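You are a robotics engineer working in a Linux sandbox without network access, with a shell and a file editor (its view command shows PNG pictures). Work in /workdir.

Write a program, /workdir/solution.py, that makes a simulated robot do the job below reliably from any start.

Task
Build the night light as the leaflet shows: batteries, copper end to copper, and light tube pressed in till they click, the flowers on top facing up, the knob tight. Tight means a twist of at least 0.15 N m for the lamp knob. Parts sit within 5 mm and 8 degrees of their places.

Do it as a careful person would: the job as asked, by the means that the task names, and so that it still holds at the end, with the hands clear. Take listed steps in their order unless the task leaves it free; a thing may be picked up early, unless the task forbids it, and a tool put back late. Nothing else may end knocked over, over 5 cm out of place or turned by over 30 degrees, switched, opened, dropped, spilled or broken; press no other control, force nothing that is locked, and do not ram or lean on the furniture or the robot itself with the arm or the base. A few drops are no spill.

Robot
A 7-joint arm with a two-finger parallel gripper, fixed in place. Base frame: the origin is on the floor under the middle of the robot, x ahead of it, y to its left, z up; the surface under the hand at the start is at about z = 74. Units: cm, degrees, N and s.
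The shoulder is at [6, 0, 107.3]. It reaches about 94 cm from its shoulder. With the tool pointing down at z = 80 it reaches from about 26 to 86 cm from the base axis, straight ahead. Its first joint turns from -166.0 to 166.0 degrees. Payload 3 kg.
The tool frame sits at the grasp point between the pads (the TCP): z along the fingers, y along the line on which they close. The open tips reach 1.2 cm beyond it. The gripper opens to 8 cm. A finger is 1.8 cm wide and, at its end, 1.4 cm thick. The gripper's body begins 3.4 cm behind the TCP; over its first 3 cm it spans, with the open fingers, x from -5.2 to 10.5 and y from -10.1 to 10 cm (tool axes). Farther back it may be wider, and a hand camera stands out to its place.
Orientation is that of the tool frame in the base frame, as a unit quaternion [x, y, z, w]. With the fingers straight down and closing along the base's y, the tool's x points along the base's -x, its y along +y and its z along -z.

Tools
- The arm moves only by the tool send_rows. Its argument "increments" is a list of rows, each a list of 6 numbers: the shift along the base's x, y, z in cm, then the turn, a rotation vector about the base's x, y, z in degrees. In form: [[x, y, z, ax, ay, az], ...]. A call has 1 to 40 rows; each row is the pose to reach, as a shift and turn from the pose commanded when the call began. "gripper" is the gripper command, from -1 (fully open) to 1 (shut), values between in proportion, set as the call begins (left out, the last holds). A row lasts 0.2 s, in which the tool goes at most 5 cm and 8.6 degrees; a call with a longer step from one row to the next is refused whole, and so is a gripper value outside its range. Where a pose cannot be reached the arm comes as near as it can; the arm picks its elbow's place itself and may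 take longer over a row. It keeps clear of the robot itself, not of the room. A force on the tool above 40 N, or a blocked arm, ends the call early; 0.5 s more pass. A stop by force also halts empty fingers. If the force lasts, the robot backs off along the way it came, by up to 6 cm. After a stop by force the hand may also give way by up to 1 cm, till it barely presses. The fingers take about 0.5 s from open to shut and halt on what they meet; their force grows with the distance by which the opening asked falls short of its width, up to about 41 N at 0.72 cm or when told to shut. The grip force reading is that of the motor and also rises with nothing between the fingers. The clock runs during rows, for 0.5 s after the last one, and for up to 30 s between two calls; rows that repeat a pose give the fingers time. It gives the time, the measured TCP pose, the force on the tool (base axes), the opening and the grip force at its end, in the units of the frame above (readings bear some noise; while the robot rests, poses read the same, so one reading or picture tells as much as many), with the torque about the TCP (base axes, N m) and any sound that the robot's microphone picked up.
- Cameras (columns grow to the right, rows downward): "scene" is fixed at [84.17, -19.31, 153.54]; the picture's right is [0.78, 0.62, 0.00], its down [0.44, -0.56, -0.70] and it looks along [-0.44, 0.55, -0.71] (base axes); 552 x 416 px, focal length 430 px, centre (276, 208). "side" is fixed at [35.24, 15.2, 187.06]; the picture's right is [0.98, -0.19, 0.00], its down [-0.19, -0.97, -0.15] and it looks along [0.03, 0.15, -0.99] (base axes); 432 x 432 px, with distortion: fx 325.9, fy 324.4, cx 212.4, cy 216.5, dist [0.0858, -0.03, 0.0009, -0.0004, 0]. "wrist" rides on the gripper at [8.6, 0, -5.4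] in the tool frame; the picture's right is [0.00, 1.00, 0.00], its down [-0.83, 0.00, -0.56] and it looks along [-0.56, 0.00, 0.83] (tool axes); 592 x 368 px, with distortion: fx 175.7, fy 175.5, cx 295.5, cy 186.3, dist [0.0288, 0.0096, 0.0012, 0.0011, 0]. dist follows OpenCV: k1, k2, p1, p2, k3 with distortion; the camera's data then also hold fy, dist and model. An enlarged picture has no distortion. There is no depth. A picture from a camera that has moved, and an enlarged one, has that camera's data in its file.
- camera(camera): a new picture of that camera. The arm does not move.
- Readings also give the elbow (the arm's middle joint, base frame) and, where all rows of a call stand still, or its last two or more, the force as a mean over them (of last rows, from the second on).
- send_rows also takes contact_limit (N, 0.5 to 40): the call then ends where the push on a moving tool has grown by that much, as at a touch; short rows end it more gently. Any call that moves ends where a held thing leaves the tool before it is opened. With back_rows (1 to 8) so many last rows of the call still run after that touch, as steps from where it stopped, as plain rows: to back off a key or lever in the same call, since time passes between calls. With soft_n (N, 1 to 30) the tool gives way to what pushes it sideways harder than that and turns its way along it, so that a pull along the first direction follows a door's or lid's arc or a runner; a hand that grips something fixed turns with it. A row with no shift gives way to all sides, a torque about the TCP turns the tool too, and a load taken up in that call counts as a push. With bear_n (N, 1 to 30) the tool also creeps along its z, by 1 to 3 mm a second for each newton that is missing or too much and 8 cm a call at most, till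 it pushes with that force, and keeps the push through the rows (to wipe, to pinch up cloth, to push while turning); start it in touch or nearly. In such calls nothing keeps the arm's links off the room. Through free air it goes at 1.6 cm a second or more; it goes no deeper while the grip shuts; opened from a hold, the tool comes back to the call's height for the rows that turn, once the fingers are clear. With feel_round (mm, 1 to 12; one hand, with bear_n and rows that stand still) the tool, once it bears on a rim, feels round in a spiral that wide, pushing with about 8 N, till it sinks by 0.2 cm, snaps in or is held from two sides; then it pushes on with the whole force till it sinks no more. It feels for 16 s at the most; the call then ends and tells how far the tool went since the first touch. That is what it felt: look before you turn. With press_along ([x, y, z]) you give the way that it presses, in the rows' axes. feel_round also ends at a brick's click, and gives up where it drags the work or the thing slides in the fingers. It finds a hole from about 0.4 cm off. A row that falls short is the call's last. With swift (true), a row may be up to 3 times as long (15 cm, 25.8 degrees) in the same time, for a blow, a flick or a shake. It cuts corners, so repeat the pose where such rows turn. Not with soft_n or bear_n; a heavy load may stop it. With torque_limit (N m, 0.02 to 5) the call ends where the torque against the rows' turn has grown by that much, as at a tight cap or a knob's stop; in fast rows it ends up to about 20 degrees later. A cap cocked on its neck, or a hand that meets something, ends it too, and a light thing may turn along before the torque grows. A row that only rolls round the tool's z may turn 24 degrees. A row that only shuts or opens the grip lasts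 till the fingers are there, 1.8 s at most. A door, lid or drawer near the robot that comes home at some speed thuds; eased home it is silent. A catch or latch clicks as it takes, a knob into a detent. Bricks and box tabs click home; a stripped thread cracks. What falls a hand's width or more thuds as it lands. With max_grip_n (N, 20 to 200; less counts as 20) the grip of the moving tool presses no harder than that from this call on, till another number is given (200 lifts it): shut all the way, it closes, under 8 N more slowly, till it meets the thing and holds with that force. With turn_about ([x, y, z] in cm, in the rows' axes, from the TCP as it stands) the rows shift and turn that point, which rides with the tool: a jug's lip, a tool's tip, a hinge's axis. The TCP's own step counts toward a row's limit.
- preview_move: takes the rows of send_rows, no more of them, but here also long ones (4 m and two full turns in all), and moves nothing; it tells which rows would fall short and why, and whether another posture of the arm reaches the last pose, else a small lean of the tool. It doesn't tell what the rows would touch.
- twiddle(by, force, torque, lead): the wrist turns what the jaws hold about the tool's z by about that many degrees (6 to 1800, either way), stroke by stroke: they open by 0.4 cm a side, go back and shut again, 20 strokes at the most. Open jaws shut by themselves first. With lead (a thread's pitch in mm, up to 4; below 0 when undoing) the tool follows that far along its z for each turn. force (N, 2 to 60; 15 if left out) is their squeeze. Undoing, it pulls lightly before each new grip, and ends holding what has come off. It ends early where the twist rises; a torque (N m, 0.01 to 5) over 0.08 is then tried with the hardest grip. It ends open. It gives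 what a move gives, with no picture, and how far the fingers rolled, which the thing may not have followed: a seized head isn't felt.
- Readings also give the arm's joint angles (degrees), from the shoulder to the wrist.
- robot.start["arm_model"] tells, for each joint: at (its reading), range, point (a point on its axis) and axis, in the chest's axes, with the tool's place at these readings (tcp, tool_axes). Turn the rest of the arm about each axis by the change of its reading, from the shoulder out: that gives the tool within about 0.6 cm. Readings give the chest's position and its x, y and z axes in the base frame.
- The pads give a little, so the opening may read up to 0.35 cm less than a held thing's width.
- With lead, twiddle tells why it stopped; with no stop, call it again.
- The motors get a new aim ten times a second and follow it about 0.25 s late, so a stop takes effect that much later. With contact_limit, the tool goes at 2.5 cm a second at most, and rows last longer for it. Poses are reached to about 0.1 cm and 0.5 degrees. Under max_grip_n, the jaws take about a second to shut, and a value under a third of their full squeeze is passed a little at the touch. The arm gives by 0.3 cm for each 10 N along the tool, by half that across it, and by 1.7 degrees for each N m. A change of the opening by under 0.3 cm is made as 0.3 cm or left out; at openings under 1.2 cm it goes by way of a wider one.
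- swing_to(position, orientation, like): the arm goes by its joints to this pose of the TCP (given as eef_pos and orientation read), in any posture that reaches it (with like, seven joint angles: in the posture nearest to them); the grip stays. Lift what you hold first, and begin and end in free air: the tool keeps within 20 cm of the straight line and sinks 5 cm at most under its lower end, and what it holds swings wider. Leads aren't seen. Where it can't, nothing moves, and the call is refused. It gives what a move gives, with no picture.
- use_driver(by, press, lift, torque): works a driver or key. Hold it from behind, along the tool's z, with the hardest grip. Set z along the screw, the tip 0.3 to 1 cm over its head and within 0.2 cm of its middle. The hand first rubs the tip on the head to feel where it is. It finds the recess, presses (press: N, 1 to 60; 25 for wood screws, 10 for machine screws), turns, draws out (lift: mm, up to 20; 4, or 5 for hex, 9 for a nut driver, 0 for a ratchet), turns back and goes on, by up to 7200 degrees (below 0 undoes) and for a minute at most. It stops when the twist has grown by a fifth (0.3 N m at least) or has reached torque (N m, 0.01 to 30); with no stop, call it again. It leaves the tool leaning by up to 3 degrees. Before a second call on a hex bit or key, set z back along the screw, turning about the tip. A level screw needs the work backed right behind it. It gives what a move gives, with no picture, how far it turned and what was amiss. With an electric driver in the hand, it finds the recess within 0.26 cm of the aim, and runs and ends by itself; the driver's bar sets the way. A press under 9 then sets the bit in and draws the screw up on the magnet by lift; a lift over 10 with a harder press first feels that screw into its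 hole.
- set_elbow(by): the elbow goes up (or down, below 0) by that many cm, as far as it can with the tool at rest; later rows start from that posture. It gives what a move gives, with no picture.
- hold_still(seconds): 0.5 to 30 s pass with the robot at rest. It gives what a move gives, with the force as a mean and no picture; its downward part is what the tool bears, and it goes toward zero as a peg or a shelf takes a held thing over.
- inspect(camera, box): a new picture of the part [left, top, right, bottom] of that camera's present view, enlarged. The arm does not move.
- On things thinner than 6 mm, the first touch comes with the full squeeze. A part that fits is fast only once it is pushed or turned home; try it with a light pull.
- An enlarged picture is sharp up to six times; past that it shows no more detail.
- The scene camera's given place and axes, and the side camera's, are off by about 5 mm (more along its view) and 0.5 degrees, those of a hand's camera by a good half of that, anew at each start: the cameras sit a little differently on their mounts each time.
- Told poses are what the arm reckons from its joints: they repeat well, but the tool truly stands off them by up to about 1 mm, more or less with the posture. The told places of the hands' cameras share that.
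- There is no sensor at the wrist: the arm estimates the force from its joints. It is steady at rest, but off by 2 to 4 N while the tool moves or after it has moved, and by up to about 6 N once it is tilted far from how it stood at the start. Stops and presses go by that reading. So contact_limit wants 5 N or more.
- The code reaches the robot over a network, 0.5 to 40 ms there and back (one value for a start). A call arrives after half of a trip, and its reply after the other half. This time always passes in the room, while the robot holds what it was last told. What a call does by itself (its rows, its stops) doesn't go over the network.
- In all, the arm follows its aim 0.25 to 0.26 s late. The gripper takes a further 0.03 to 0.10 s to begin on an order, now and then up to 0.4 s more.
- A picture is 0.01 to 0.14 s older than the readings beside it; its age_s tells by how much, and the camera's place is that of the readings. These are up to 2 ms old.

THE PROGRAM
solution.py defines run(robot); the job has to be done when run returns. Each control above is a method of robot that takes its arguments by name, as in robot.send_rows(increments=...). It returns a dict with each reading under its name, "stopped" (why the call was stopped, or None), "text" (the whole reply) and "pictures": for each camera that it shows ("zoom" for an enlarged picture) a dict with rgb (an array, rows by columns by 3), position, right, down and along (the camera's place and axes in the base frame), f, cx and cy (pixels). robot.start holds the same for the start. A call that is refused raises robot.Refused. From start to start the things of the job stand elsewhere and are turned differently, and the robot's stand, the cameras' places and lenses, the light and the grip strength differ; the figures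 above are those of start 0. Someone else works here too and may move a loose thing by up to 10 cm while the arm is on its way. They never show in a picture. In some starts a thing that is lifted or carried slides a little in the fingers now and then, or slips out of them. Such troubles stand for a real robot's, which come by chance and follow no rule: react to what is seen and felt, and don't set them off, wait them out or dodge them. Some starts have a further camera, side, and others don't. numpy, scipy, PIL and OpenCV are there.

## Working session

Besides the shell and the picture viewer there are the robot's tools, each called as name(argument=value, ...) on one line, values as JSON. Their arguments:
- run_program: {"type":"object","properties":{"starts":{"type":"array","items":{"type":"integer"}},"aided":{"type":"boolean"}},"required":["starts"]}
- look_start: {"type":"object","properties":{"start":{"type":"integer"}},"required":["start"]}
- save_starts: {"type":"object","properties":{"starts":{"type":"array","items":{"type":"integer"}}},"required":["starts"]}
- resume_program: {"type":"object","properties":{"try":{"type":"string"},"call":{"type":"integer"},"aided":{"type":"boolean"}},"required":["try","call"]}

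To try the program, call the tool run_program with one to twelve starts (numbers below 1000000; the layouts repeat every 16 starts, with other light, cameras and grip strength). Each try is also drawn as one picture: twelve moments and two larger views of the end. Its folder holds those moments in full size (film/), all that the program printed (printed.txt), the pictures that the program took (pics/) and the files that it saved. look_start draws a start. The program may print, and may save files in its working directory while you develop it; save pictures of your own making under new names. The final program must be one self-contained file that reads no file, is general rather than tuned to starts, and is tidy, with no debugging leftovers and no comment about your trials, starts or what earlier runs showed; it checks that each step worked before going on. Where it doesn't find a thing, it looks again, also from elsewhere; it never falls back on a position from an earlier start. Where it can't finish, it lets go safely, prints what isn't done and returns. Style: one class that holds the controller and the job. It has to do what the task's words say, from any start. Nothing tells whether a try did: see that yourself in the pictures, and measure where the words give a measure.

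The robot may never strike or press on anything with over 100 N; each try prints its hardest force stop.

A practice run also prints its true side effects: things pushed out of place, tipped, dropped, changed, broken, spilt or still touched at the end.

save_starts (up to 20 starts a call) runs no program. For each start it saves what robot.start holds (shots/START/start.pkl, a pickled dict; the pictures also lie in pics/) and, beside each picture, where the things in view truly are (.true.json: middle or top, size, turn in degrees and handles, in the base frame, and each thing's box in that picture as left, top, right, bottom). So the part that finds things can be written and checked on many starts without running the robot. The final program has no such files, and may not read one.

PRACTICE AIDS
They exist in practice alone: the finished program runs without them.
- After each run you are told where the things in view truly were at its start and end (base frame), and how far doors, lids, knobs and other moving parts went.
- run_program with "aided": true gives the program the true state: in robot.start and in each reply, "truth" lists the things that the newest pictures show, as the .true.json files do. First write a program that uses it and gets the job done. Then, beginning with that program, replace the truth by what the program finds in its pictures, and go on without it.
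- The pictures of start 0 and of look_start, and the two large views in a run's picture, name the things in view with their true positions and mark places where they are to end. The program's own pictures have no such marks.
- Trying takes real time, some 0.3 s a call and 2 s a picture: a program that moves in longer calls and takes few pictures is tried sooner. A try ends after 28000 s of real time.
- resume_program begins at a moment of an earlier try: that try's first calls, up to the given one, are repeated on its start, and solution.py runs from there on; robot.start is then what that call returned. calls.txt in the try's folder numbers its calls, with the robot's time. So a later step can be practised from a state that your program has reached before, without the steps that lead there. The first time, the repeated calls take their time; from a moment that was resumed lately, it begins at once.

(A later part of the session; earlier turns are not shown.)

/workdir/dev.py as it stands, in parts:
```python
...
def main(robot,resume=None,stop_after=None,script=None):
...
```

```bash
cd /workdir; sed -n 1,400p src/g_job.py
```

```text
# ---------------------------------------------------------------- the job

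class NightLight:
    """The controller and the job. A step that goes wrong raises RuntimeError and is begun again."""

    def __init__(self, robot):
        self.robot, self.reading, self.arm = robot, robot.start, arm_of(robot.start)
        self.fix, self.gain, self.bias, self.lens = np.eye(4), np.ones(3), np.zeros(3), None
        self.lamp = self.leaflet = self.slots = None
        self.loose, self.last_seen = {}, {}     # parts that wait: their poses, and where they last were
        self.built = []                         # poses of the parts in the lamp, in the foot's frame
        self.homes, self.holders = {}, {}       # poses of parts in their stands and slots, and points on those
        self.held = self.in_hand = None         # the step whose part is held, and its pose in the tool frame
        self.taken_at = self.seat = None        # the tool's pose when it took that part, and the part's in the lamp
        self.clicked, self.misses = False, []   # whether that part has clicked home; grasps that did not work

    # ------------------------------------------------------------ moving

    @property
    def tool(self):
        return pose(Rotation.from_quat(self.reading["orientation"]).as_matrix(), self.reading["eef_pos"] + self.bias)

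    @property
    def joints(self):
        return np.array(self.reading["joint angles"])

    def call(self, control, **arguments):
        """Works a control and notes a click or a lost part. Returns why the call was stopped, if it was."""
        self.reading = getattr(self.robot, control)(**arguments)
        stopped = self.reading["stopped"] or ""
        self.clicked |= any(sound in str(self.reading.get("heard", "")) for sound in ("snap", "click"))
        if self.held and ("left the tool" in stopped or self.reading["width"] < 0.6 * span(self.held.kind, self.in_hand) - 0.1):
            self.last_seen[self.held.name], self.held = self.tool @ self.in_hand, None
            raise RuntimeError("it slipped out of the fingers")
        return stopped

    def move(self, goal, stride=4.0, touch=None):
        """Goes straight to goal. With touch (N) it stops at a contact, and tells whether it met none."""
        shift = goal[:3, 3] - self.tool[:3, 3]
        spin = np.degrees(cv2.Rodrigues(goal[:3, :3] @ self.tool[:3, :3].T)[0][:, 0])
        count = min(40, int(max(norm(shift) / stride, norm(spin) / 7)) + 1)
        rows = np.outer(np.arange(1, count + 1) / count, np.r_[shift, spin]).tolist()
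        stopped = self.call("send_rows", increments=rows, **({"contact_limit": touch} if touch else {}))
        if stopped and not touch:
            raise RuntimeError(f"the arm was stopped ({stopped})")
        return not stopped

    def settle(self, goal):
        """Goes to goal and takes out what the arm falls short."""
        for _ in range(2):
            self.move(goal, 2.0)
            distance, degrees = apart(self.tool, goal)
            if distance < 0.1 and degrees < 0.6:
                return
        if distance > 0.25 or degrees > 1.5:
            raise RuntimeError("the hand does not get where it should")

    def push(self, rest):
        """How much harder the tool presses down than when the force read rest."""
        return self.reading["force"][2] - rest

    def ease_off(self, rest):
        self.call("send_rows", increments=[[0, 0, max(0, self.push(rest)) / STIFFNESS, 0, 0, 0]])

    def open(self, width):
        self.held = None
        self.call("send_rows", increments=[[0] * 6], gripper=float(np.clip(1 - width / 4, -1, 1)))

    def shut(self, force):
        self.call("send_rows", increments=[[0] * 6], gripper=1.0, max_grip_n=force)

    def swing(self, joints, splits=3):
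        """Goes to a posture by the joints, in legs that stay near a straight line."""
        path = np.array([arm_at(self.arm, q)[0][:3, 3] for q in np.linspace(self.joints, joints, 9)])
        bent = (np.linalg.norm(path - np.linspace(path[0], path[-1], 9), axis=1).max() > 12
                or path[:, 2].min() < path[[0, -1], 2].min() - 3)
        if not (bent and splits):
            goal = arm_at(self.arm, joints)[0]
            try:
                stopped = self.call("swing_to", position=goal[:3, 3].tolist(), like=joints.tolist(),
                                    orientation=Rotation.from_matrix(goal[:3, :3]).as_quat().tolist())
            except self.robot.Refused:
                stopped = None if splits else "it finds no way"
            if stopped:
                raise RuntimeError(f"the arm was stopped ({stopped})")
            if stopped is not None:
                return
        self.swing((self.joints + joints) / 2, splits - 1)
        self.swing(joints, splits - 1)

    def obstacles(self, but=None):
        """Points on all that is known to stand on the table."""
        clouds = [np.zeros((0, 3)), *self.holders.values()]
        clouds += [carry(T, STEP[name].kind.shape.skin) for name, T in self.loose.items() if name != but]
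        if self.lamp is not None:
            clouds.append(carry(self.lamp, FOOT.skin))
            clouds += [carry(self.lamp @ T, part.kind.shape.skin) for part, T in zip(STEPS, self.built)]
        if self.seat is not None and not self.held:
            clouds.append(carry(self.seat, STEPS[len(self.built)].kind.shape.skin))
        if self.leaflet is not None:
            clouds.append(carry(self.leaflet, lattice(np.linspace(-22.5, 22.5, 36), np.linspace(0, 33.5, 27), (0.7,))))
        return np.vstack(clouds)

    def room(self, points, joints):
        """The least room round the arm, the hand and what it holds, in this posture."""
        tool, boxes = arm_at(self.arm, joints)[0], hand_boxes(self.reading["width"])
        gaps = [box_gap(points, tool, boxes), arm_gap(points, self.arm, joints), lowest(tool, boxes) - MAT - 2]
        if self.held:
            T, shape = tool @ self.in_hand, self.held.kind.shape
            gaps += [part_gap(points, T, shape), carry(T, shape.skin)[:, 2].min() - MAT - 2]
        return min(gaps)

    def is_clear(self, points, start, end, widening):
        """Whether the way by the joints has 3 cm of room, or near its ends about as much as they have."""
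        length = apart(arm_at(self.arm, start)[0], arm_at(self.arm, end)[0])[0] + np.abs(end - start).max() / 4
        first, last = self.room(points, start), self.room(points, end)
        for s in np.linspace(0, 1, int(length / 2.5) + 3)[1:-1]:
            needed = min(3, 0.7 * first + widening * length * s, 0.7 * last + widening * length * (1 - s))
            if self.room(points, start + s * (end - start)) < needed - 0.05:
                return False
        return True

    def travel(self, goal):
        """Goes to goal by the joints, rising first and coming down last as far as is needed."""
        joints, points = joints_for(self.arm, goal), self.obstacles()
        if joints is None:
            raise RuntimeError("a pose is out of reach")
        ends = []
        for q in (self.joints, joints):
            T = arm_at(self.arm, q)[0]
            inward = unit((self.arm.points[0] - T[:3, 3]) * (1, 1, 0))
            lifts = [(up + back, joints_for(self.arm, shifted(T, up * Z + back * inward), q))
                     for up, back in ((6, 0), (12, 0), (6, 5), (12, 8), (18, 4), (18, 16), (24, 24)) if T[2, 3] + up < 122]
            ends.append([(0, q)] + [(cost + 5, via) for cost, via in lifts
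                                    if via is not None and self.is_clear(points, q, via, 0)])
        for (rise, first), (sink, last) in sorted(product(*ends), key=lambda pair: pair[0][0] + pair[1][0]):
            if self.is_clear(points, first, last, 0.25):
                for q in [first] * (rise > 0) + [last] + [joints] * (sink > 0):
                    self.swing(q)
                return
        raise RuntimeError("there is no clear way for the arm")

    def go(self, goal):
        """Goes to goal in a straight line if it is near, else by the joints."""
        distance, degrees = apart(self.tool, goal)
        if distance < 7 and degrees < 22:
            self.move(goal, 2.0)
        else:
            self.travel(goal)

    # ------------------------------------------------------------ looking

    def look(self, place=None, half=None):
        """A view from the hand's camera, whole or enlarged to half (cm) round a place."""
        if place is None:
            picture = self.robot.camera(camera="wrist")["pictures"]["wrist"]
            self.lens = make_view(picture, self.fix, self.gain)
        else:
            self.lens.pose = self.tool @ MOUNT @ self.fix
            reach = self.lens.size / 2 * np.clip(2 * half * pixels_per_cm(self.lens, place) / self.lens.size[1], 1 / 6, 0.9)
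            middle = np.clip(project(self.lens, place), reach, self.lens.size - reach)
            picture = self.robot.inspect(camera="wrist", box=[*(middle - reach), *(middle + reach)])["pictures"]["zoom"]
        view = make_view(picture, self.fix, self.gain)
        tool = view.told @ inv(MOUNT)
        self.bias = tool[:3, 3] - self.reading["eef_pos"]
        view.screens.append((tool, hand_boxes(self.reading["width"])[:10]))
        if self.leaflet is not None:
            view.screens.append((self.leaflet, [LEAFLET + [(-1.5, 1, 0), (1.5, 2, 0)]]))
        return view

    def station(self, bearing, radius=50, yaw=0):
        """A pose high over the table's edge from which the hand's camera overlooks that bearing."""
        return pose(pointing_down(bearing + yaw), self.arm.points[0] * (1, 1, 0) + turn(Z, bearing) @ (radius, 0, 108))

    def bearing(self, T):
        return heading(T[:3, 3] - self.arm.points[0])

    def viewpoints(self, place, distance):
        """Poses from which the hand's camera has a free view of the place, from different sides."""
        points, bearing = self.obstacles(), heading(place - self.arm.points[0])
        for yaw in (0, 45, -45, 90, -90, 135, -135):
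            R = pointing_down(bearing + yaw)
            for far in (distance, distance + 8, distance + 16):
                goal = pose(R, place - R @ carry(MOUNT, far * Z))
                joints = joints_for(self.arm, goal)
                if joints is not None and self.room(points, joints) > 3 and not hidden(points, goal, place + Z):
                    yield goal
                    break

    def calibrate(self):
        """Measures the colour cast of the hand's camera, and its true place against the open pads."""
        self.open(8)
        bearing = self.bearing(self.tool)
        for yaw in (0, 30, -30, 60):
            self.travel(self.station(bearing, yaw=yaw))
            self.fix, self.gain = np.eye(4), colour_gain(self.robot.camera(camera="wrist")["pictures"]["wrist"])
            self.look()
            self.fix, sure = camera_fix(self.look(carry(self.tool, 0.2 * Z), 4.1))
            if sure > 0.7:
                return
        raise RuntimeError("the hand's camera does not show the pads clearly")

    def candidates(self, view, kind, middle, half):
        """Spots in the view that may be a part of this kind, leaving out what shows of the known parts."""
        known = [(T, STEP[name].kind.shape) for name, T in self.loose.items()]
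        if self.lamp is not None:
            known += [(self.lamp, FOOT), *((self.lamp @ T, part.kind.shape) for part, T in zip(STEPS, self.built))]
        eye, levels = view.pose[:3, 3], {}
        for _, level in kind.ways:
            levels.setdefault(round(level / 4), level)
        return [spot for level in levels.values()
                for spot in spots(view, np.r_[middle[:2], level], half, kind.colours, kind.radius)
                if all(part_gap(spot + np.outer(np.arange(0, 20, 0.1), unit(eye - spot)), T, shape) > 0.08 for T, shape in known)]

    def spot(self, wide, kind, middle, half=45):
        """The pose of a part of this kind that shows in the wide view, or None."""
        found = [(None, SURE + 0.1)]
        for rough in self.candidates(wide, kind, middle, half):
            view = self.look(rough, 2.5 + 0.6 * max(2 * kind.shape.radius, 1.6 * (kind.shape.high - kind.shape.low)))
            found += [recognise(view, kind, spot) for spot in spots(view, rough, 3 * kind.radius + 3, kind.colours, kind.radius)
                      if norm(spot - rough) < 1 + kind.radius]
            if max(sure for _, sure in found) > PLAIN:
                break
        return max(found, key=lambda f: f[1])[0]

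    def remember(self, name, T):
        """Notes a part's pose; one that stands nearly upright is upright."""
        kind = STEP[name].kind
        if kind.two_faced and kind.shape is not DISC and T[2, 2] < 0:
            T = T @ pose(turn(X, 180))
        if angle(T[:3, 2], Z) < kind.tilt / 2:
            T = pose(turn_onto(T[:3, 2], Z) @ T[:3, :3], T[:3, 3])
        self.loose[name] = self.last_seen[name] = T
        if name in ("tube", "washer"):
            self.holders.setdefault(name, circle(1.6 if name == "tube" else 0.6, 0, 12) + (*T[:2, 3], 76.2 if name == "tube" else 75.0))
        if name in self.holders and angle(T[:3, 2], self.homes.get(name, T)[:3, 2]) < 4 and apart(T, self.homes.get(name, T))[0] < 1.5:
            self.homes[name] = T

    def spot_parts(self, names, middle, half=45):
        wide = self.look()
        for name in names:
            T = self.spot(wide, STEP[name].kind, middle, half)
            if T is not None:
                self.remember(name, T)

    def find_lamp(self, bearing):
        kind = lamp_kind(len(self.built))
        for offset in (0, 30, -30, 60, -60, 15, -15, 100, -100):
            self.travel(self.station(bearing + offset))
            before, self.lamp = self.lamp, None
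            T = self.spot(self.look(), kind, carry(self.tool, (-15, 0, 0)))
            self.lamp = before if T is None else T
            if T is not None:
                return
        raise RuntimeError("the lamp's foot is not to be seen")

    def find_discs(self):
        """Looks for the rack from the present station, then measures it from in front."""
        rack, cover = find_rack(self.look(), self.lamp[:3, 3] - self.arm.points[0])
        if cover < 0.35:
            return
        for goal in self.viewpoints(rack[:3, 3], 38):
            self.travel(goal)
            view = self.look(rack[:3, 3] - 2 * rack[:3, 2], 19)
            rough = find_rack(view, -rack[:3, 2])[0]
            starts = [nudged(T, [x, 0, z, 0, 0, 0]) for T in (rack, rough) if T is not None for x in (-1, 1) for z in (-1, 0, 1)]
            T, sure = best_fit([view], rack_edges, starts, [1.5, 0.1, 1.5, 0.1, 6, 0.01], 1.0)
            if sure > 0.4:
                self.slots = rack_discs(T)
                for name, disc in zip(DISCS, self.slots):
                    self.holders[name] = carry(disc, lattice(np.linspace(-5, 5, 15), (-4.4,), (-1, 0, 1)))
                    self.remember(name, disc)
                return

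    def survey(self):
        """Finds the foot, the leaflet and the parts. Small parts that do not show yet are sought in their turn."""
        self.calibrate()
        self.find_lamp(self.bearing(self.tool))
        bearing, base = self.bearing(self.lamp), self.arm.points[0] * (1, 1, 0)
        boards = []
        for offset in (0, 12, -12):
            if not any(sure > 0.7 for _, sure in boards):
                self.travel(self.station(bearing + offset))
                boards.append(find_leaflet(self.look(), self.lamp[:3, 3] - base))
        self.leaflet = shifted(max(boards, key=lambda board: board[1])[0], base)
        for offset in (-28, 28, 0, -50, 50):
            if DISCS[0] not in self.loose:
                self.travel(self.station(bearing + offset))
                self.find_discs()
        if DISCS[0] not in self.loose:
            raise RuntimeError("the discs are not to be seen")
        for offset in (-28, 28, 0, -50, 50):
            missing = [part.name for part in STEPS if part.name not in self.loose]
            if missing:
                self.travel(self.station(bearing + offset))
                self.spot_parts(missing, carry(self.tool, (-12, 0, 0)), 34)
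        if "tube" not in self.loose:
            self.search("tube")

    def search(self, name):
        """Looks for a part in its holder, round where it last was, then from all the stations."""
        if name in self.homes:
            for goal in islice(self.viewpoints(self.homes[name][:3, 3], 26), 2):
                self.travel(goal)
                self.loose[name] = self.homes[name]
                if self.remeasure(name, True):
                    return
        if name in self.last_seen:
            place = np.r_[self.last_seen[name][:2, 3], MAT]
            for goal in islice(self.viewpoints(place, 34), 3):
                self.travel(goal)
                self.spot_parts([name], place, 22)
                if name in self.loose:
                    return
        for offset, radius, yaw in product((-28, 28, 0, -55, 55), (50, 66), (0, 80)):
            goal = self.station(self.bearing(self.lamp) + offset, radius, yaw)
            if joints_for(self.arm, goal) is not None:
                self.travel(goal)
                self.spot_parts([name], carry(self.tool, (-12, 0, 0)))
                if name in self.loose:
                    return
        raise RuntimeError("it is not to be seen")

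    def remeasure(self, name, afresh):
        """Measures a loose part from where the hand is; afresh, it may also lie another way or a little aside."""
        kind, T = STEP[name].kind, self.loose.pop(name)
        shape = kind.shape
        middle, size = carry(T, (shape.low + shape.high) / 2 * Z), max(shape.radius, (shape.high - shape.low) / 2)
        view = self.look(middle, size + (2.5 if afresh else 1.2))
        found = [measure([view], kind, [T], 0.6 if afresh else 0.25)]
        if afresh and shape is DISC:
            if found[0][1] < PLAIN:
                found.append(measure([view], kind, list(leaning(T)), 0.8))
        elif afresh:
            found += [recognise(view, kind, spot) for spot in self.candidates(view, kind, middle, 4 + 2 * size)[:2]]
        T, sure = max(found, key=lambda f: f[1])
        if sure > SURE:
            self.remember(name, T)
        return sure > SURE

    def measure_lamp(self):
        """Measures the lamp from where the hand is, and tells whether it stands about where it stood."""
        kind = lamp_kind(len(self.built))
        view = self.look(carry(self.lamp, (kind.anchor[2] + kind.shape.high) / 2 * Z), 7.0)
        if self.held and self.held.kind.shape is not DISC:
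            view.screens.append((self.tool @ self.in_hand, [bounds(self.held.kind.shape)]))
        upright = pose(turn(Z, heading(self.lamp[:3, 0])), [*self.lamp[:2, 3], TABLE])
        T, sure = best_fit([view], edges_of(kind.shape, segments=kind.segments), [upright],
                           [0.4, 0.4, 0.1, kind.tilt, kind.tilt, kind.spin], 0.5)
        found = sure * colour_match(view, kind, T) > SURE
        if found:
            self.lamp = T
        return found

    def measure_held(self):
        """Measures how the part sits in the fingers. Returns how far that is from what was thought, or None."""
        before, tool, shape = self.in_hand, self.tool, self.held.kind.shape
        if shape is DISC:
            ends = [rim_tangent(before[:3, 3], side) for side in (-1, 1)]
            found = [rim_overshoot(self.look(carry(tool, end), 2.4), tool, end, out) for end, out in ends]
            T = None if None in found else shifted(before, np.linalg.lstsq([out for _, out in ends], found, rcond=1e-3)[0])
            if T is None or T[2, 3] > 5.55:     # farther out, the pads hide one end of the rim
                return None
            self.in_hand = T
        else:
            middle, size = carry(before, (shape.low + shape.high) / 2 * Z), max(shape.radius, (shape.high - shape.low) / 2)
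            view = self.look(carry(tool, middle), size + 1.3)
            tool, edges, spread = view.told @ inv(MOUNT), edges_of(shape, before), [0.3, 0.1, 0.3, 1.5, 6, 2]
            T, sure = best_fit([view], edges, [tool], spread, 0.3)
            if sure < 0.7:
                starts = [nudged(tool, [x, 0, z, 0, np.radians(a), 0])
                          for x, z, a in lattice((-0.8, 0, 0.8), (0, 0.6, 1.2), (-16, -5, 5, 16))]
                T, sure = max((T, sure), best_fit([view], edges, starts, spread, 0.5), key=lambda f: f[1])
            if sure < SURE:
                return None
            self.in_hand = inv(tool) @ T @ before
        return max(norm(carry(self.in_hand, h * Z) - carry(before, h * Z)) for h in (shape.low, shape.high))

    # ------------------------------------------------------------ planning

    def plan_placing(self, part, in_hand, berth, near=None):
        """How to put the part in a berth, or None: its seat, the tool's pose there, and how far above that to let go.

        Of the seats it takes an easy one for the arm, or one that keeps the tool near the pose near.
        """
        def fits(T):
            return (lowest(T, boxes[8:]) > MAT + 0.5 and box_gap(within(nearby, T[:3, 3], 9), T, boxes[:8]) > 0.1
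                    and box_gap(nearby, T, boxes[8:]) > 0.6)

        points, boxes = self.obstacles(part.name), hand_boxes(span(part.kind, in_hand) + 1.1)
        nearby, outward = within(points, berth.seats[0][:3, 3], 32), turn(Z, self.bearing(berth.seats[0]))
        options, best = [], None
        for seat, tool in zip(berth.seats, np.array(berth.seats) @ inv(in_hand)):
            if tool[2, 2] > berth.steepest:
                continue
            if near is not None:
                cost = apart(tool, near)[1] / 10 + norm((tool - near)[:2, 3]) / 3
            elif part.sort == "battery":
```

```bash
cd /workdir; sed -n 400,770p src/g_job.py
```

```text
            elif part.sort == "battery":
                cost = angle(tool[:3, 2], -Z) / 5
            elif tool[2, 2] < -0.6:
                cost = angle(tool[:3, 2] - 0.3 * tool[:3, 0], outward @ (0.3, 0, -1)) / 15
            else:
                cost = angle(tool[:3, 2], outward @ turn(Z, 55)[:, 0]) / 25
            options.append((cost, seat, tool))
        for cost, seat, tool in sorted(options, key=lambda option: option[0]):
            if best and cost > best.cost:
                break
            if not all(fits(shifted(tool, rise * Z)) for rise in (berth.highest, berth.entry + 1)):
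                continue
            above, release = joints_for(self.arm, shifted(tool, (berth.entry + 5) * Z)), berth.highest
            while above is not None and release > berth.rest and fits(shifted(tool, (release - 0.15) * Z)):
                release = max(berth.rest, release - 0.15)
            joints = None if above is None else joints_for(self.arm, shifted(tool, release * Z), above)
            if joints is None or arm_gap(points, self.arm, joints) < 1.5:
                continue
            cost += max(strain(self.arm, joints), strain(self.arm, above)) + (release - berth.rest) / 10
            if best is None or cost < best.cost:
                best = SimpleNamespace(cost=cost, berth=berth, seat=seat, tool=tool, release=release)
        return best

    def plan_grasp(self, part, near=None):
        """The best way to take the part, or None: the tool's pose and its opening, with the most room round them.

        It prefers one in which the part can go straight to its place, and one that keeps the tool near the pose near.
        """
        def rated(awkward, tool, opening):
            boxes = hand_boxes(opening)
            short = max(0, ground + 0.12 - lowest(tool, boxes[:8]), MAT + 0.3 - lowest(tool, boxes[8:])) / -tool[2, 2]
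            while short < 0.6 and len(shoulder) and box_gap(shoulder, backed(tool, short), boxes) < 0.1:
                short += 0.1
            tool = backed(tool, short)
            in_hand, room = squared(kind, inv(tool) @ T), 5
            askew = np.sin(np.radians(angle(tool[:3, :3] @ in_hand[:3, 2], T[:3, 2])))
            shallow = (carry(inv(tool), middle)[2] - grip_depth(kind) + askew * span(kind, in_hand) / 2) / (kind.depth + 0.2)
            cost = awkward + 2.5 * max(0, shallow) + sum(4 for miss in self.misses if np.all(np.less(apart(tool, miss), (2, 25))))
            cost += angle(-tool[:3, 0], middle * (1, 1, 0)) / 400 if near is None else min(0.8, apart(tool, near)[1] / 25)
            if shallow > 1 or cost > best.cost or not in_reach(self.arm, tool):
                return best
            shut = hand_boxes(span(kind, in_hand))
            for stop, hand in chain(((backed(tool, by), boxes) for by in (0, 1.5, 4, 9)), ((shifted(tool, by * Z), shut) for by in (0, 4))):
                room = min(room, box_gap(nearby, stop, hand))
                crowding = 2 * max(0, 1.5 - room) + 8 * max(0, 0.3 - room)
                if room < -0.6 or cost + crowding > best.cost:
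                    return best
            cost += crowding + 3 * (kind.shape is not DISC and hidden(nearby, backed(tool, 4), middle))
            joints = joints_for(self.arm, tool) if cost < best.cost and box_gap(skin, tool, boxes[8:]) > 0.4 else None
            above = None if joints is None else joints_for(self.arm, backed(tool, 9), joints)
            if above is None or min(arm_gap(points, self.arm, q) for q in (above, joints)) < 1.2:
                return best
            hold = tuple(np.round(in_hand[:3, 2:].ravel(), 1))
            if hold not in fitting:
                fitting[hold] = self.plan_placing(part, in_hand, place) is not None
            cost += max(strain(self.arm, joints), strain(self.arm, above)) + 4.5 * (not fitting[hold])
            return SimpleNamespace(cost=cost, awkward=awkward, tool=tool, opening=opening, room=room) if cost < best.cost else best

        kind, T = part.kind, self.loose[part.name]
        points, skin, middle = self.obstacles(part.name), carry(T, kind.shape.skin), carry(T, kind.grip * Z)
        nearby, ground = within(points, middle, 30), TABLE if skin[:, 2].min() < MAT - 0.35 else MAT
        shoulder = skin[(np.hypot(*kind.shape.skin[:, :2].T) > kind.width / 2 + 0.2) & (part.sort == "cover")]
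        place, fitting, best = berth_in_lamp(part, self.lamp, self.built), {}, SimpleNamespace(cost=np.inf, room=-1)
        for way in grasps(kind, T):
            if way[0] > min(best.cost, 7):
                break
            best = rated(*way)
        if -1 < best.room < 1 and kind.shape is not DISC:
            rough = best
            for jitter in JITTERS:
                best = rated(rough.awkward, nudged(rough.tool, jitter), rough.opening)
        return best if best.room > 0.1 else None

    def free_places(self, radius):
        """Places where the table shows bare all round, the roomiest first."""
        bearing = self.bearing(self.lamp)
        self.travel(self.station(bearing, 44))
        places = np.array([self.arm.points[0] * (1, 1, 0) + turn(Z, bearing + offset) @ (reach, 0, TABLE)
                           for offset, reach in product(range(-40, 41, 5), range(44, 73, 4))])
        around = np.vstack([circle(r, 0, 24) for r in np.linspace(1, radius + 3, 5)])
        places = places[share(self.look(), places[:, None] + around, "wood") > 0.97]
        room = cdist(places[:, :2], self.obstacles()[:, :2]).min(axis=1) - radius
        return [places[i] for i in np.argsort(-room) if room[i] > 4]

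    def plan_aside(self, part):
        """How to put the held part out of the hand: back in its holder, or on the table, upright if it can be."""
        if part.name in self.homes:
            berths = [berth_at_home(part.kind, self.homes[part.name])]
        else:
            places = self.free_places(max(part.kind.shape.radius, part.kind.shape.high))[:4]
            berths = [berth_on_table(part.kind, place, tilt) for tilt in (0, 90)[part.sort == "battery":] for place in places]
        for place in berths:
            plan = self.plan_placing(part, self.in_hand, place, self.taken_at if part.name in self.homes else None)
            if plan:
                return plan
        raise RuntimeError("there is no place to set it down")

    # ------------------------------------------------------------ taking and putting

    def make_room(self, part):
        """Moves the discs that still wait to the rack's empty front slots, if they stand near the part."""
        waiting = [name for name in DISCS if name in self.loose]
        place = self.loose.pop(part.name)
        if part.kind.shape is DISC or not any(apart(self.loose[name], place)[0] < 22 for name in waiting):
            raise RuntimeError("there is no way to take it")
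        for name, slot in zip(waiting, self.slots):
            if apart(self.homes[name], slot)[0] > 3:
                self.loose[part.name] = place
                self.fetch(STEP[name])
                self.homes[name] = slot
                self.set_down()

    def close_in(self, part):
        """Brings the open hand before the part, which has to lie still in two views. Returns the grasp."""
        name, near = part.name, None
        for _ in range(8):
            if name not in self.loose:
                self.search(name)
            rough = self.plan_grasp(part, near)
            if rough is None:
                self.make_room(part)
                continue
            self.open(rough.opening)
            if part.kind.shape is DISC:
                self.go(shifted(backed(rough.tool, 6), 9 * self.loose[name][:3, 2]))
            else:
                self.go(backed(rough.tool, 9))
            near = rough.tool
            grasp = self.remeasure(name, True) and self.plan_grasp(part, near)
            if not grasp or np.any(np.greater(apart(grasp.tool, near), (2.5, 20))):
                continue
            if grasp.opening != rough.opening:
                self.open(grasp.opening)
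            before, hover = self.loose[name], backed(grasp.tool, max(3.5, part.kind.depth + 1.5))
            self.move(backed(grasp.tool, 6 if part.kind.shape is DISC else 8.5))
            if grasp.room < 1 and not self.move(hover, 0.5, touch=6):
                self.misses.append(grasp.tool)
            else:
                self.settle(hover)
                if self.remeasure(name, False) and apart(self.loose[name], before)[0] < 0.5:
                    return shifted(grasp.tool, carry(self.loose[name], part.kind.grip * Z) - carry(before, part.kind.grip * Z))
            self.move(backed(grasp.tool, 9))
        raise RuntimeError("the hand does not get to where it can take it")

    def fetch(self, part):
        """Takes the part and lifts it clear."""
        self.seat, self.clicked = None, False
        grasp = self.close_in(part)
        self.misses.append(grasp)
        self.move(backed(grasp, max(2.2, part.kind.depth + 0.5)))
        self.move(grasp, 0.4, touch=6)
        if apart(self.tool, grasp)[0] > min(part.kind.depth, 1) + 0.25:
            raise RuntimeError("something is in the way of the fingers")
        in_hand = squared(part.kind, inv(self.tool) @ self.loose[part.name])
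        self.shut(25 if part.sort == "washer" else 200)
        if not -0.45 < self.reading["width"] - span(part.kind, in_hand) < 0.3:
            raise RuntimeError("the fingers did not close on it as they should")
        del self.loose[part.name], self.misses[-1]
        self.held, self.in_hand, self.taken_at = part, in_hand, self.tool
        self.move(shifted(self.tool, 3 * Z), 0.7)
        self.move(shifted(self.tool, 3 * Z))

    def bring(self, part):
        """Carries the part over its place and measures it and the lamp from there. Returns the plan to put it."""
        plan, settled, doubts = None, False, 0
        for _ in range(7):
            plan = self.plan_placing(part, self.in_hand, berth_in_lamp(part, self.lamp, self.built), plan and plan.tool)
            if plan is None:
                raise RuntimeError("it cannot be placed as it is held")
            if settled:
                return plan
            above, before = shifted(plan.tool, (plan.berth.entry + 4 + 2 * doubts) * Z), self.lamp
            self.go(shifted(above, -7 * unit(above[:3, 0] * (1, 1, 0))) if part.sort == "cover" else above)
            slid = self.measure_held()
            doubts += slid is None
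            if doubts > 1:
                raise RuntimeError("it does not show clearly in the fingers")
            if self.measure_lamp():
                settled = slid is not None and slid < 0.35 and apart(self.lamp, before)[0] < 1.5
            else:
                self.find_lamp(self.bearing(self.lamp))
        raise RuntimeError("it does not keep still over the lamp")

    def sway_down(self, depth, sway):
        """Goes down by depth in small circles, so that a rim slips over another. Tells whether nothing held it up."""
        rest = self.reading["force"][2]
        for drop in np.diff(np.linspace(0, depth, int(depth / 0.35) + 2)):
            circling = np.vstack([circle(sway, 0, 6), (0, 0, 0)]) - np.outer(np.arange(1, 8) / 7, drop * Z)
            if self.call("send_rows", increments=np.pad(circling, ((0, 0), (0, 3))).tolist()) or self.push(rest) > 7:
                self.ease_off(rest)
                return False
        return True

    def lower(self, plan, sway):
        """Lowers the held part into its berth, swaying it past each rim that it meets. Tells whether it got in."""
        def height():
            return (self.tool - plan.tool)[2, 3]

        if norm((self.tool - plan.tool)[:2, 3]) > 1.5:
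            self.move(shifted(plan.tool, height() * Z))
        self.move(shifted(plan.tool, (plan.berth.entry + 1.2) * Z), 2.0)
        mouth, low_enough = plan.berth.mouth, plan.release + 0.25
        for _ in range(3):
            self.settle(shifted(plan.tool, (max(mouth, plan.release) + 0.3) * Z))
            if not self.sway_down(height() - max(plan.release, mouth - 0.9), sway):
                break
            if height() > low_enough - 0.1:
                self.move(shifted(plan.tool, plan.release * Z), 0.3, touch=6)
            mouth = height()
            if mouth < low_enough:
                break
        return height() < max(low_enough, plan.berth.enough)

    def put(self, planner):
        """Puts the held part where planner() plans it, swaying more after each miss."""
        for sway in (0.15, 0.22, 0.32):
            if self.lower(planner(), sway):
                return
            self.rise()
        raise RuntimeError("it does not go into its place")

    def rise(self):
        """Goes straight up till the fingers and what they hold are clear of all that stands near."""
        points, tool = self.obstacles(), self.tool
        top = points[np.linalg.norm((points - tool[:3, 3])[:, :2], axis=1) < 9, 2].max(initial=MAT + 2)
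        low = carry(tool @ self.in_hand, self.held.kind.shape.skin)[:, 2].min() if self.held else np.inf
        rise = min(top + 4.5 - min(low, tool[2, 3]), 20)
        if rise > 0.5:
            self.move(shifted(tool, rise * Z), 2.0)

    def let_go(self):
        """Opens the fingers a little and draws them clear."""
        self.open(max(1.25, self.reading["width"] + 1.1))
        if self.tool[2, 2] > -0.6:
            self.move(backed(self.tool, 4.2), 0.7)
        self.rise()

    def set_down(self):
        """Puts the held part aside, to be taken anew."""
        part, self.seat = self.held, None
        self.rise()
        plan = self.plan_aside(part)
        self.travel(shifted(plan.tool, (plan.berth.entry + 5) * Z))
        self.put(lambda: plan)
        self.remember(part.name, plan.seat)
        self.let_go()

    # ------------------------------------------------------------ the steps

    def press(self, depth, most):
        """Presses down till a click is heard, by depth and with most (N) at most, and eases off again."""
        rest = self.reading["force"][2]
        for _ in range(int(depth / 0.25)):
            if self.clicked or self.push(rest) > most or self.call("send_rows", increments=[[0, 0, -k / 8, 0, 0, 0] for k in (1, 2)]):
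                break
        self.ease_off(rest)

    def press_battery(self):
        """Presses the battery that lies in the clip's mouth home with the shut fingertips."""
        along = unit(self.seat[:3, 2] * np.sign(self.seat[:3, 2] @ self.tool[:3, 1]))
        self.open(5.8)
        self.go(frame(along, -Z, self.seat[:3, 3] + 4.5 * Z))
        self.shut(200)
        self.settle(frame(along, -Z, self.seat[:3, 3] + 2.9 * Z))
        self.press(2.5, 22)

    def hold_from_above(self, part, T):
        """Takes the upright part at T squarely from above, unless it is held that way."""
        grasp = pose(pointing_down(self.bearing(T)), carry(T, (part.kind.grip + 1.2 - part.kind.depth) * Z))
        if not self.held or angle(self.tool[:3, 2], -Z) > 4 or norm((self.tool - grasp)[:2, 3]) > 0.35:
            self.let_go()
            self.open(part.kind.width + 1.8)
            self.go(backed(grasp, 7))
            self.settle(backed(grasp, 4.5))
            if not self.move(grasp, 0.4, touch=6):
                raise RuntimeError("something is in the way of the fingers")
            self.shut(200)

    def screw_knob(self):
        """Turns the knob down its thread and tightens it."""
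        self.held = None
        for _ in range(4):
            if "torque" in self.call("twiddle", by=900, force=15, torque=KNOB_TORQUE, lead=1.5):
                return
        raise RuntimeError("it does not get tight")

    def fasten(self, part, T):
        """Presses or screws home the part that rests at T, if it is one that needs it."""
        if part.sort == "knob":
            self.hold_from_above(part, T)
            self.screw_knob()
        elif part.rest and not self.clicked:
            if part.sort == "battery":
                self.press_battery()
            else:
                self.hold_from_above(part, T)
                self.press(2.0, 28)
            if not self.clicked:
                self.loose[part.name], self.seat, self.held = T, None, None
                raise RuntimeError("it did not click")

    def seated(self, part, above=0.0):
        """The part's pose if it shows in its seat, or by at most that much above it. Looks from up to four sides."""
        middle = carry(self.seat, (part.kind.shape.low + part.kind.shape.high) / 2 * Z)
        for goal in chain([None], islice(self.viewpoints(middle, 24), 3)):
            if goal is not None:
                self.travel(goal)
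            view = self.look(middle, 7.0 if part.sort == "tube" else part.kind.shape.radius + 2.5)
            T, sure = measure([view], part.kind, [shifted(self.seat, rise * Z) for rise in {0, above}], 0.25)
            off = (T - self.seat)[:3, 3]
            if sure > SURE and norm(off - np.clip(off[2], 0, above) * Z) < 0.4:
                return T
        return None

    def do(self, part):
        """One step of the leaflet. A part that got to its place before a mishap is not fetched again."""
        def planner():
            plan = self.bring(part)
            self.seat = plan.seat
            return plan

        T = None if self.seat is None else self.seated(part, part.rest)
        if T is None:
            self.fetch(part)
            self.put(planner)
            T = self.last_seen[part.name] = shifted(self.seat, part.rest * Z)
        self.fasten(part, T)
        self.let_go()
        if self.seated(part) is None:
            raise RuntimeError("it does not sit in its place")
        self.built.append(inv(self.lamp) @ self.seat)
        self.seat = None

    def recover(self):
        """Gets the hand free after a mishap."""
        if self.held:
            self.set_down()
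        else:
            self.let_go()

    def attempt(self, name, work, *arguments, tries=7):
        """Tries a piece of work till it succeeds, and tells whether it did."""
        for count in range(tries):
            try:
                if count:
                    self.recover()
                work(*arguments)
                return True
            except (RuntimeError, self.robot.Refused) as trouble:
                print(f"{name}: {trouble}")
        return False

    def give_up(self):
        """Leaves the hand empty and clear; a part that finds no place is lowered till it rests on something."""
        if not self.attempt("letting go", self.recover, tries=1) and self.held:
            self.move(shifted(self.tool, (TABLE - self.tool[2, 3]) * Z), 1.0, touch=6)
            self.let_go()

    def build(self):
        if self.attempt("survey", self.survey, tries=3) and all(self.attempt(part.name, self.do, part) for part in STEPS[len(self.built):]):
            print("The night light is built.")
        else:
            self.attempt("letting go", self.give_up, tries=1)
            print("Not done:", ", ".join(part.name for part in STEPS[len(self.built):]))


def run(robot):
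    NightLight(robot).build()
```

```bash
cd /workdir; cat dev.py ed.py lg.sh fits.py off.py t6.py build.sh
```

```text
"""Development wrapper: logs calls, saves fits as overlays, snapshots the state for resuming."""
import sys, os, pickle, time, traceback, shutil, copy
sys.path.insert(0,'/workdir')
import numpy as np, cv2
import job
from job import *
np.set_printoptions(precision=2,suppress=True,linewidth=170)
LOG=None
def log(*a):
    print(*a,file=LOG,flush=True)
def draw(view,pts,col=(0,255,0),im=None):
    im=(view.rgb*255).astype('u1').copy() if im is None else im
    for u in project(view,pts):
        if np.all(np.abs(u)<5000): cv2.circle(im,(int(u[0]*16),int(u[1]*16)),10,col,-1,cv2.LINE_AA,4)
    return im
def brief(a):
    o={}
    for k,v in a.items():
        if k=='increments': o['n']=len(v); o['to']=np.round(v[-1],2).tolist()
        elif k in('orientation',): pass
        elif isinstance(v,(list,tuple,np.ndarray)): o[k]=np.round(v,0 if k in('like','box') else 1).tolist()
        else: o[k]=round(v,2) if isinstance(v,float) else v
    return ' '.join(f'{k}={v}' for k,v in o.items())
class Proxy:
    def __init__(s,robot,first=0):
        s.r=robot; s.n=first; s.start=robot.start; s.Refused=robot.Refused; s.replies=[]; s.truth=[]; s.cpu=time.process_time()
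    def __getattr__(s,name):
        def f(**a):
            cpu=time.process_time()-s.cpu
            try: r=getattr(s.r,name)(**a)
            except s.Refused as e:
                log(f'   -- {name} {brief(a)} REFUSED {e}'); s.replies.append((name,a,str(e))); s.cpu=time.process_time(); raise
            s.n+=1; s.replies.append((name,a,r))
            if r.get('truth'): s.truth=r['truth']
            if name in('camera','inspect'): log(f'{s.n:4d} t={r.get("time")} cpu={cpu:.1f} {name} {brief(a)}')
            else:
                extra=' '.join(l for l in r['text'].split('\n') if l.startswith(('heard','fingers rolled','strokes')) or 'reach' in l)
                log(f'{s.n:4d} t={r["time"]} cpu={cpu:.1f} {name} {brief(a)} -> p={r["eef_pos"]} F={r["force"]} w={r["width"]} {(r["stopped"] or "")[:90]} {extra[:150]}')
            s.cpu=time.process_time()
            return r
        return f
FITS=[0,0]
def patch(proxy,pics=True):
    orig=job.best_fit
    def best_fit(views,edges,starts,spread,reach):
        T,score=orig(views,edges,starts,spread,reach)
        FITS[1]=FITS[1]+1 if FITS[0]==proxy.n else 0; FITS[0]=proxy.n
        who=sys._getframe(1).f_code.co_name
        log(f'       fit{FITS[1]} {who} score {score:.2f} at {T[:3,3]} axis {T[:3,2]}')
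        if pics:
            im=draw(views[0],carry(T,edges(T,views[0])[0]))
            cv2.putText(im,f'{proxy.n}.{FITS[1]} {who} {score:.2f}',(4,16),0,.55,(255,0,255),2)
            cv2.imwrite(f'fits/{proxy.n:04d}_{FITS[1]}.jpg',im[...,::-1],[1,88])
        return T,score
    job.best_fit=best_fit
    om=job.measure
    def measure(*a,**k):
        T,sure=om(*a,**k); log(f'       measure sure {sure:.2f}'); return T,sure
    job.measure=measure
NAMES={'battery':'lamp battery','cover':'battery cover','tube':'light tube','disc':'mirror disc','flower disc':'flower disc','knob':'lamp knob'}
def versus(proxy,sort,T):
    if sort=='foot': name,p='lamp foot',T[:3,3]
    else:
        sh=KINDS[sort].shape; name=NAMES.get(sort,sort); p=carry(T,(sh.low+sh.high)/2*Z)
    c=[t for t in proxy.truth if name in t['name']]
    if not c: return ''
    t=min(c,key=lambda t:norm(np.array(t['centre'])-p))
    return f" | ERR {p-t['centre']} truth yaw {t['yaw']} tilt {t['tilt']}"
class Dev(NightLight):
    stop_after=None
    def snapshot(s,tag):
        d={k:v for k,v in s.__dict__.items() if k not in('robot',)}
        d['reading']={k:v for k,v in s.reading.items() if k!='pictures'}
        d['held']=s.held and s.held.name
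        pickle.dump(d,open(f'state/{s.robot.n}.pkl','wb')); log(f'=== {tag} (state {s.robot.n})')
    def remember(s,name,T):
        super().remember(name,T); T=s.loose[name]
        log(f'     remember {name} {T[:3,3]} axis {T[:3,2]}'+versus(s.robot,STEP[name].sort,T))
    def measure_lamp(s,*a,**k):
        v=super().measure_lamp(*a,**k); log(f'     lamp {"ok" if v else "NOT"} {s.lamp[:3,3]} yaw {heading(s.lamp[:3,0]):.1f} tilt {angle(s.lamp[:3,2],Z):.2f}'+versus(s.robot,'foot',s.lamp)); return v
    def measure_held(s,*a,**k):
        d=super().measure_held(*a,**k); T=s.tool@s.in_hand
        log(f'     held {s.held.name} moved {d and round(d,2)} in_hand {s.in_hand[:3,3]} axis {s.in_hand[:3,2]}'+versus(s.robot,s.held.sort,T)); return d
    def do(s,part,*a,**k):
        s.snapshot('do '+part.name)
        if s.stop_after is not None and len(s.built)>=s.stop_after: raise KeyboardInterrupt
        try: return super().do(part,*a,**k)
        except RuntimeError as e: log('!!!',part.name,e); raise
    def lower(s,plan,sway):
        r=super().lower(plan,sway); log(f'     lowered {r} sway {sway} left {(s.tool-plan.tool)[2,3]:.2f} release {plan.release:.2f} entry {plan.berth.entry:.2f}'); return r
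    def recover(s):
        s.snapshot('recover')
        try: return super().recover()
        except RuntimeError as e: log('!!! recover',e); raise
    def survey(s):
        if not getattr(s,'resumed',False): super().survey()
def main(robot,resume=None,stop_after=None,script=None):
    global LOG
    LOG=open('log.txt','w'); os.makedirs('fits',exist_ok=True); os.makedirs('state',exist_ok=True)
    shutil.copy(job.__file__,'job_used.py')
    proxy=Proxy(robot,resume[1] if resume else 0); patch(proxy)
    if resume:
        s=Dev.__new__(Dev); fresh=dict(robot.start); 
        if 'arm_model' not in fresh:
            z=pickle.load(open('/workdir/shots/0/start.pkl','rb')); proxy.start={**z,**fresh}
        s.__init__(proxy)
        s.__dict__.update(pickle.load(open(f'/workdir/runs/{resume[0]}/state/{resume[1]}.pkl','rb')))
        s.held=s.held and STEP[s.held]; s.resumed=True
    else: s=Dev(proxy)
    s.stop_after=stop_after
    try: script(s) if script else s.build()
    except KeyboardInterrupt: print('stopped as asked')
    except Exception:
        tb=traceback.format_exc(); log(tb); print(tb[-900:])
    finally:
        pickle.dump((dict(proxy.start),proxy.replies),open('replies.pkl','wb')); print('calls',proxy.n,'time',s.reading['time'])
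def rep(f,a,b,n=1):
    p='/workdir/src/'+f; s=open(p).read(); assert s.count(a)>=1,(f,a[:60]); assert n!=1 or s.count(a)==1,('many',a[:60]); open(p,'w').write(s.replace(a,b))
def fn(f,name,new):
    """replace the function or method of that name"""
    import re
    p='/workdir/src/'+f; s=open(p).read(); m=re.search(r'^( *)def '+name+r'\(',s,re.M); ind=m.group(1)
    e=re.compile(r'^ {0,%d}\S'%len(ind),re.M).search(s,s.index('\n',m.start()))
    end=e.start() if e else len(s); tail=len(s[:end])-len(s[:end].rstrip('\n'))
    open(p,'w').write(s[:m.start()]+new.strip('\n')+'\n'*tail+s[end:] if new.strip() else s[:m.start()]+s[end:])
# lg.sh RUN from to : compact log of calls from..to
awk -v a=$2 -v b=$3 '/^ *[0-9]+ t=/{n=$1} n>=a&&n<=b' runs/$1/log.txt | grep -v "measure sure" | sed -e 's/ cpu=[0-9.]*//; s/t=None //; s/camera=wrist//; s/send_rows/rows/; s/position=//; s/, /,/g; s/  */ /g; s/\.0\([],]\)/\1/g; s/; the commanded.*//; s/box=.*//' | cut -c1-${4:-170}
"""python3 fits.py RUN a b c-d ... : overlays (or raw pictures) of these calls -> a.png"""
import sys,glob,cv2,show
run=sys.argv[1] if '/' in sys.argv[1] else 'runs/'+sys.argv[1]
ims=[]
def R():
    import off; return off.replies(run.split('/')[-1])
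for a in sys.argv[2:]:
    if '.' in a:
        n,k=a.split('.'); fs=[f'{run}/fits/{int(n):04d}_{k}.jpg']
    elif a.startswith('r'): fs=[int(a[1:])]
    else:
        lo,hi=(a.split('-')*2)[:2] if '-' in a else (a,a); fs=[]
        for n in range(int(lo),int(hi)+1):
            fs+=sorted(glob.glob(f'{run}/fits/{n:04d}_*.jpg')) or ([n] if n in R() and R()[n][2].get('pictures') else [])
    for f in fs:
        if isinstance(f,int): im=list(R()[f][2]['pictures'].values())[0]['rgb'].copy(); cv2.putText(im,str(f),(4,16),0,.55,(255,0,255),2)
        else: im=cv2.imread(f)[...,::-1].copy()
        ims.append(im)
n=len(ims); show.tile(ims,1 if n==1 else 2 if n<=4 else 3 if n<=12 else 4,'a.png',1 if n<=4 else .75 if n<=12 else .56); print(n)
"""offline helpers"""
import sys,pickle,glob
sys.path.insert(0,'/workdir')
from job import *
import job,show
from dev import draw
np.set_printoptions(precision=2,suppress=True,linewidth=170)
def state(run,n=None):
    if n is None: n=max(int(f.split('/')[-1][:-4]) for f in glob.glob(f'/workdir/runs/{run}/state/*.pkl'))
    s=NightLight.__new__(NightLight); z=pickle.load(open('/workdir/shots/0/start.pkl','rb'))
    s.__init__(SimpleNamespace(start=z))
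    s.__dict__.update(pickle.load(open(f'/workdir/runs/{run}/state/{n}.pkl','rb'))); s.held=s.held and STEP[s.held]; return s
_R={}
def replies(run):
    if run not in _R:
        st,R=pickle.load(open(f'/workdir/runs/{run}/replies.pkl','rb')); R=[r for r in R if not isinstance(r[2],str)]
        first=int([l for l in open(f'/workdir/runs/{run}/log.txt') if ' t=' in l[:8]][0].split()[0])
        _R[run]={first+i:r for i,r in enumerate(R)}
    return _R[run]
def reading(run,n):
    R=replies(run)
    while 'eef_pos' not in R[n][2]: n-=1
    return R[n][2]
def view(run,n,s):
    P=list(replies(run)[n][2]['pictures'].values())[0]; v=make_view(P,s.fix,s.gain)
    v.screens.append((v.told@inv(MOUNT),hand_boxes(reading(run,n)['width'])[:10])); return v
"""offline: can every part of every saved layout be taken (truth poses)?"""
from off import *
import json,time
def scene(n):
    st=pickle.load(open(f'shots/{n}/start.pkl','rb')); s=NightLight(SimpleNamespace(start=st)); T={}
    for f in glob.glob(f'shots/{n}/pics/*.true.json'):
        for t in json.load(open(f))['things']: T[(t['name'],tuple(t['centre']))]=t
    T=list(T.values()); bat=iter(['first battery','second battery']); discs=[]
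    for t in T:
        c=np.array(t['centre']); R=turn(Z,t['yaw']); nm=t['name']
        if nm=='lamp foot': s.lamp=pose(R,[*c[:2],74])
        elif nm=='battery cover': s.remember('cover',pose(R,c-1.9*Z))
        elif nm=='lamp battery': s.remember(next(bat),pose(R@turn(X,-90),c))
        elif nm=='light tube': s.remember('tube',pose(R,c+6.2*Z))
        elif nm=='fibre washer': s.remember('washer',pose(R,c))
        elif 'ring' in nm: s.remember(nm,pose(R,c if t['tilt']<5 else [*c[:2],75.7]))
        elif 'disc' in nm: discs.append(t)
    fl=np.array([t for t in discs if 'flower' in t['name']][0]['centre'])
    discs.sort(key=lambda t:-norm(t['centre']-fl)); z=unit(np.array(discs[0]['centre'])-fl)
    for t in discs:
        name=DISCS[4-int(round(norm(t['centre']-fl)/5.6))]; D=frame(Z,z,t['centre'])
        s.holders[name]=carry(D, lattice(np.linspace(-5, 5, 15), (-4.4,), (-1, 0, 1))); s.remember(name,D)
    return s
if __name__=='__main__':
  for n in map(int,sys.argv[1:]):
    s=scene(n); out=[]
    for part in STEPS:
        if part.name in s.loose:
            t0=time.time(); T=s.loose[part.name]
            try:
                G=s.plan_grasp(part)
                if G is None: raise RuntimeError
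                g,o=G.tool,G.opening; ih=squared(part.kind,inv(g)@T); p=s.plan_placing(part,ih,berth_in_lamp(part,s.lamp,s.built))
                a=angle(g[:3,2],-Z); dt=time.time()-t0
                if p is None or a>15 or dt>3 or abs(o-span(part.kind,ih)-1.8)>.05: out.append(f'{part.name}: tilt {a:.0f} spare {o-span(part.kind,ih):.1f} room {G.room:.2f} z {ih[2,3]:.1f} {"" if p else "UNPLACEABLE"} {dt:.0f}s')
                if 0: print(part.name,p and (round(p.release,2),round(p.berth.entry,2),round(p.cost,1)))
            except RuntimeError as e: out.append(f'{part.name}: FAIL')
            s.loose.pop(part.name,None)
        else: out.append(f'({part.name})') if part.name!='knob' else 0
        seats=berth_in_lamp(part,s.lamp,s.built).seats; s.built.append(inv(s.lamp)@seats[0])
    print(n,' | '.join(out),flush=True)
cd /workdir; cat src/*.py > job.py
```

```bash
cd /workdir; sh build.sh; cat > devsol.py <<'E'
import sys
sys.path.insert(0,'/workdir')
import dev
def run(robot):
    dev.main(robot)
E
cp devsol.py solution.py
```

```text
(no output)
```

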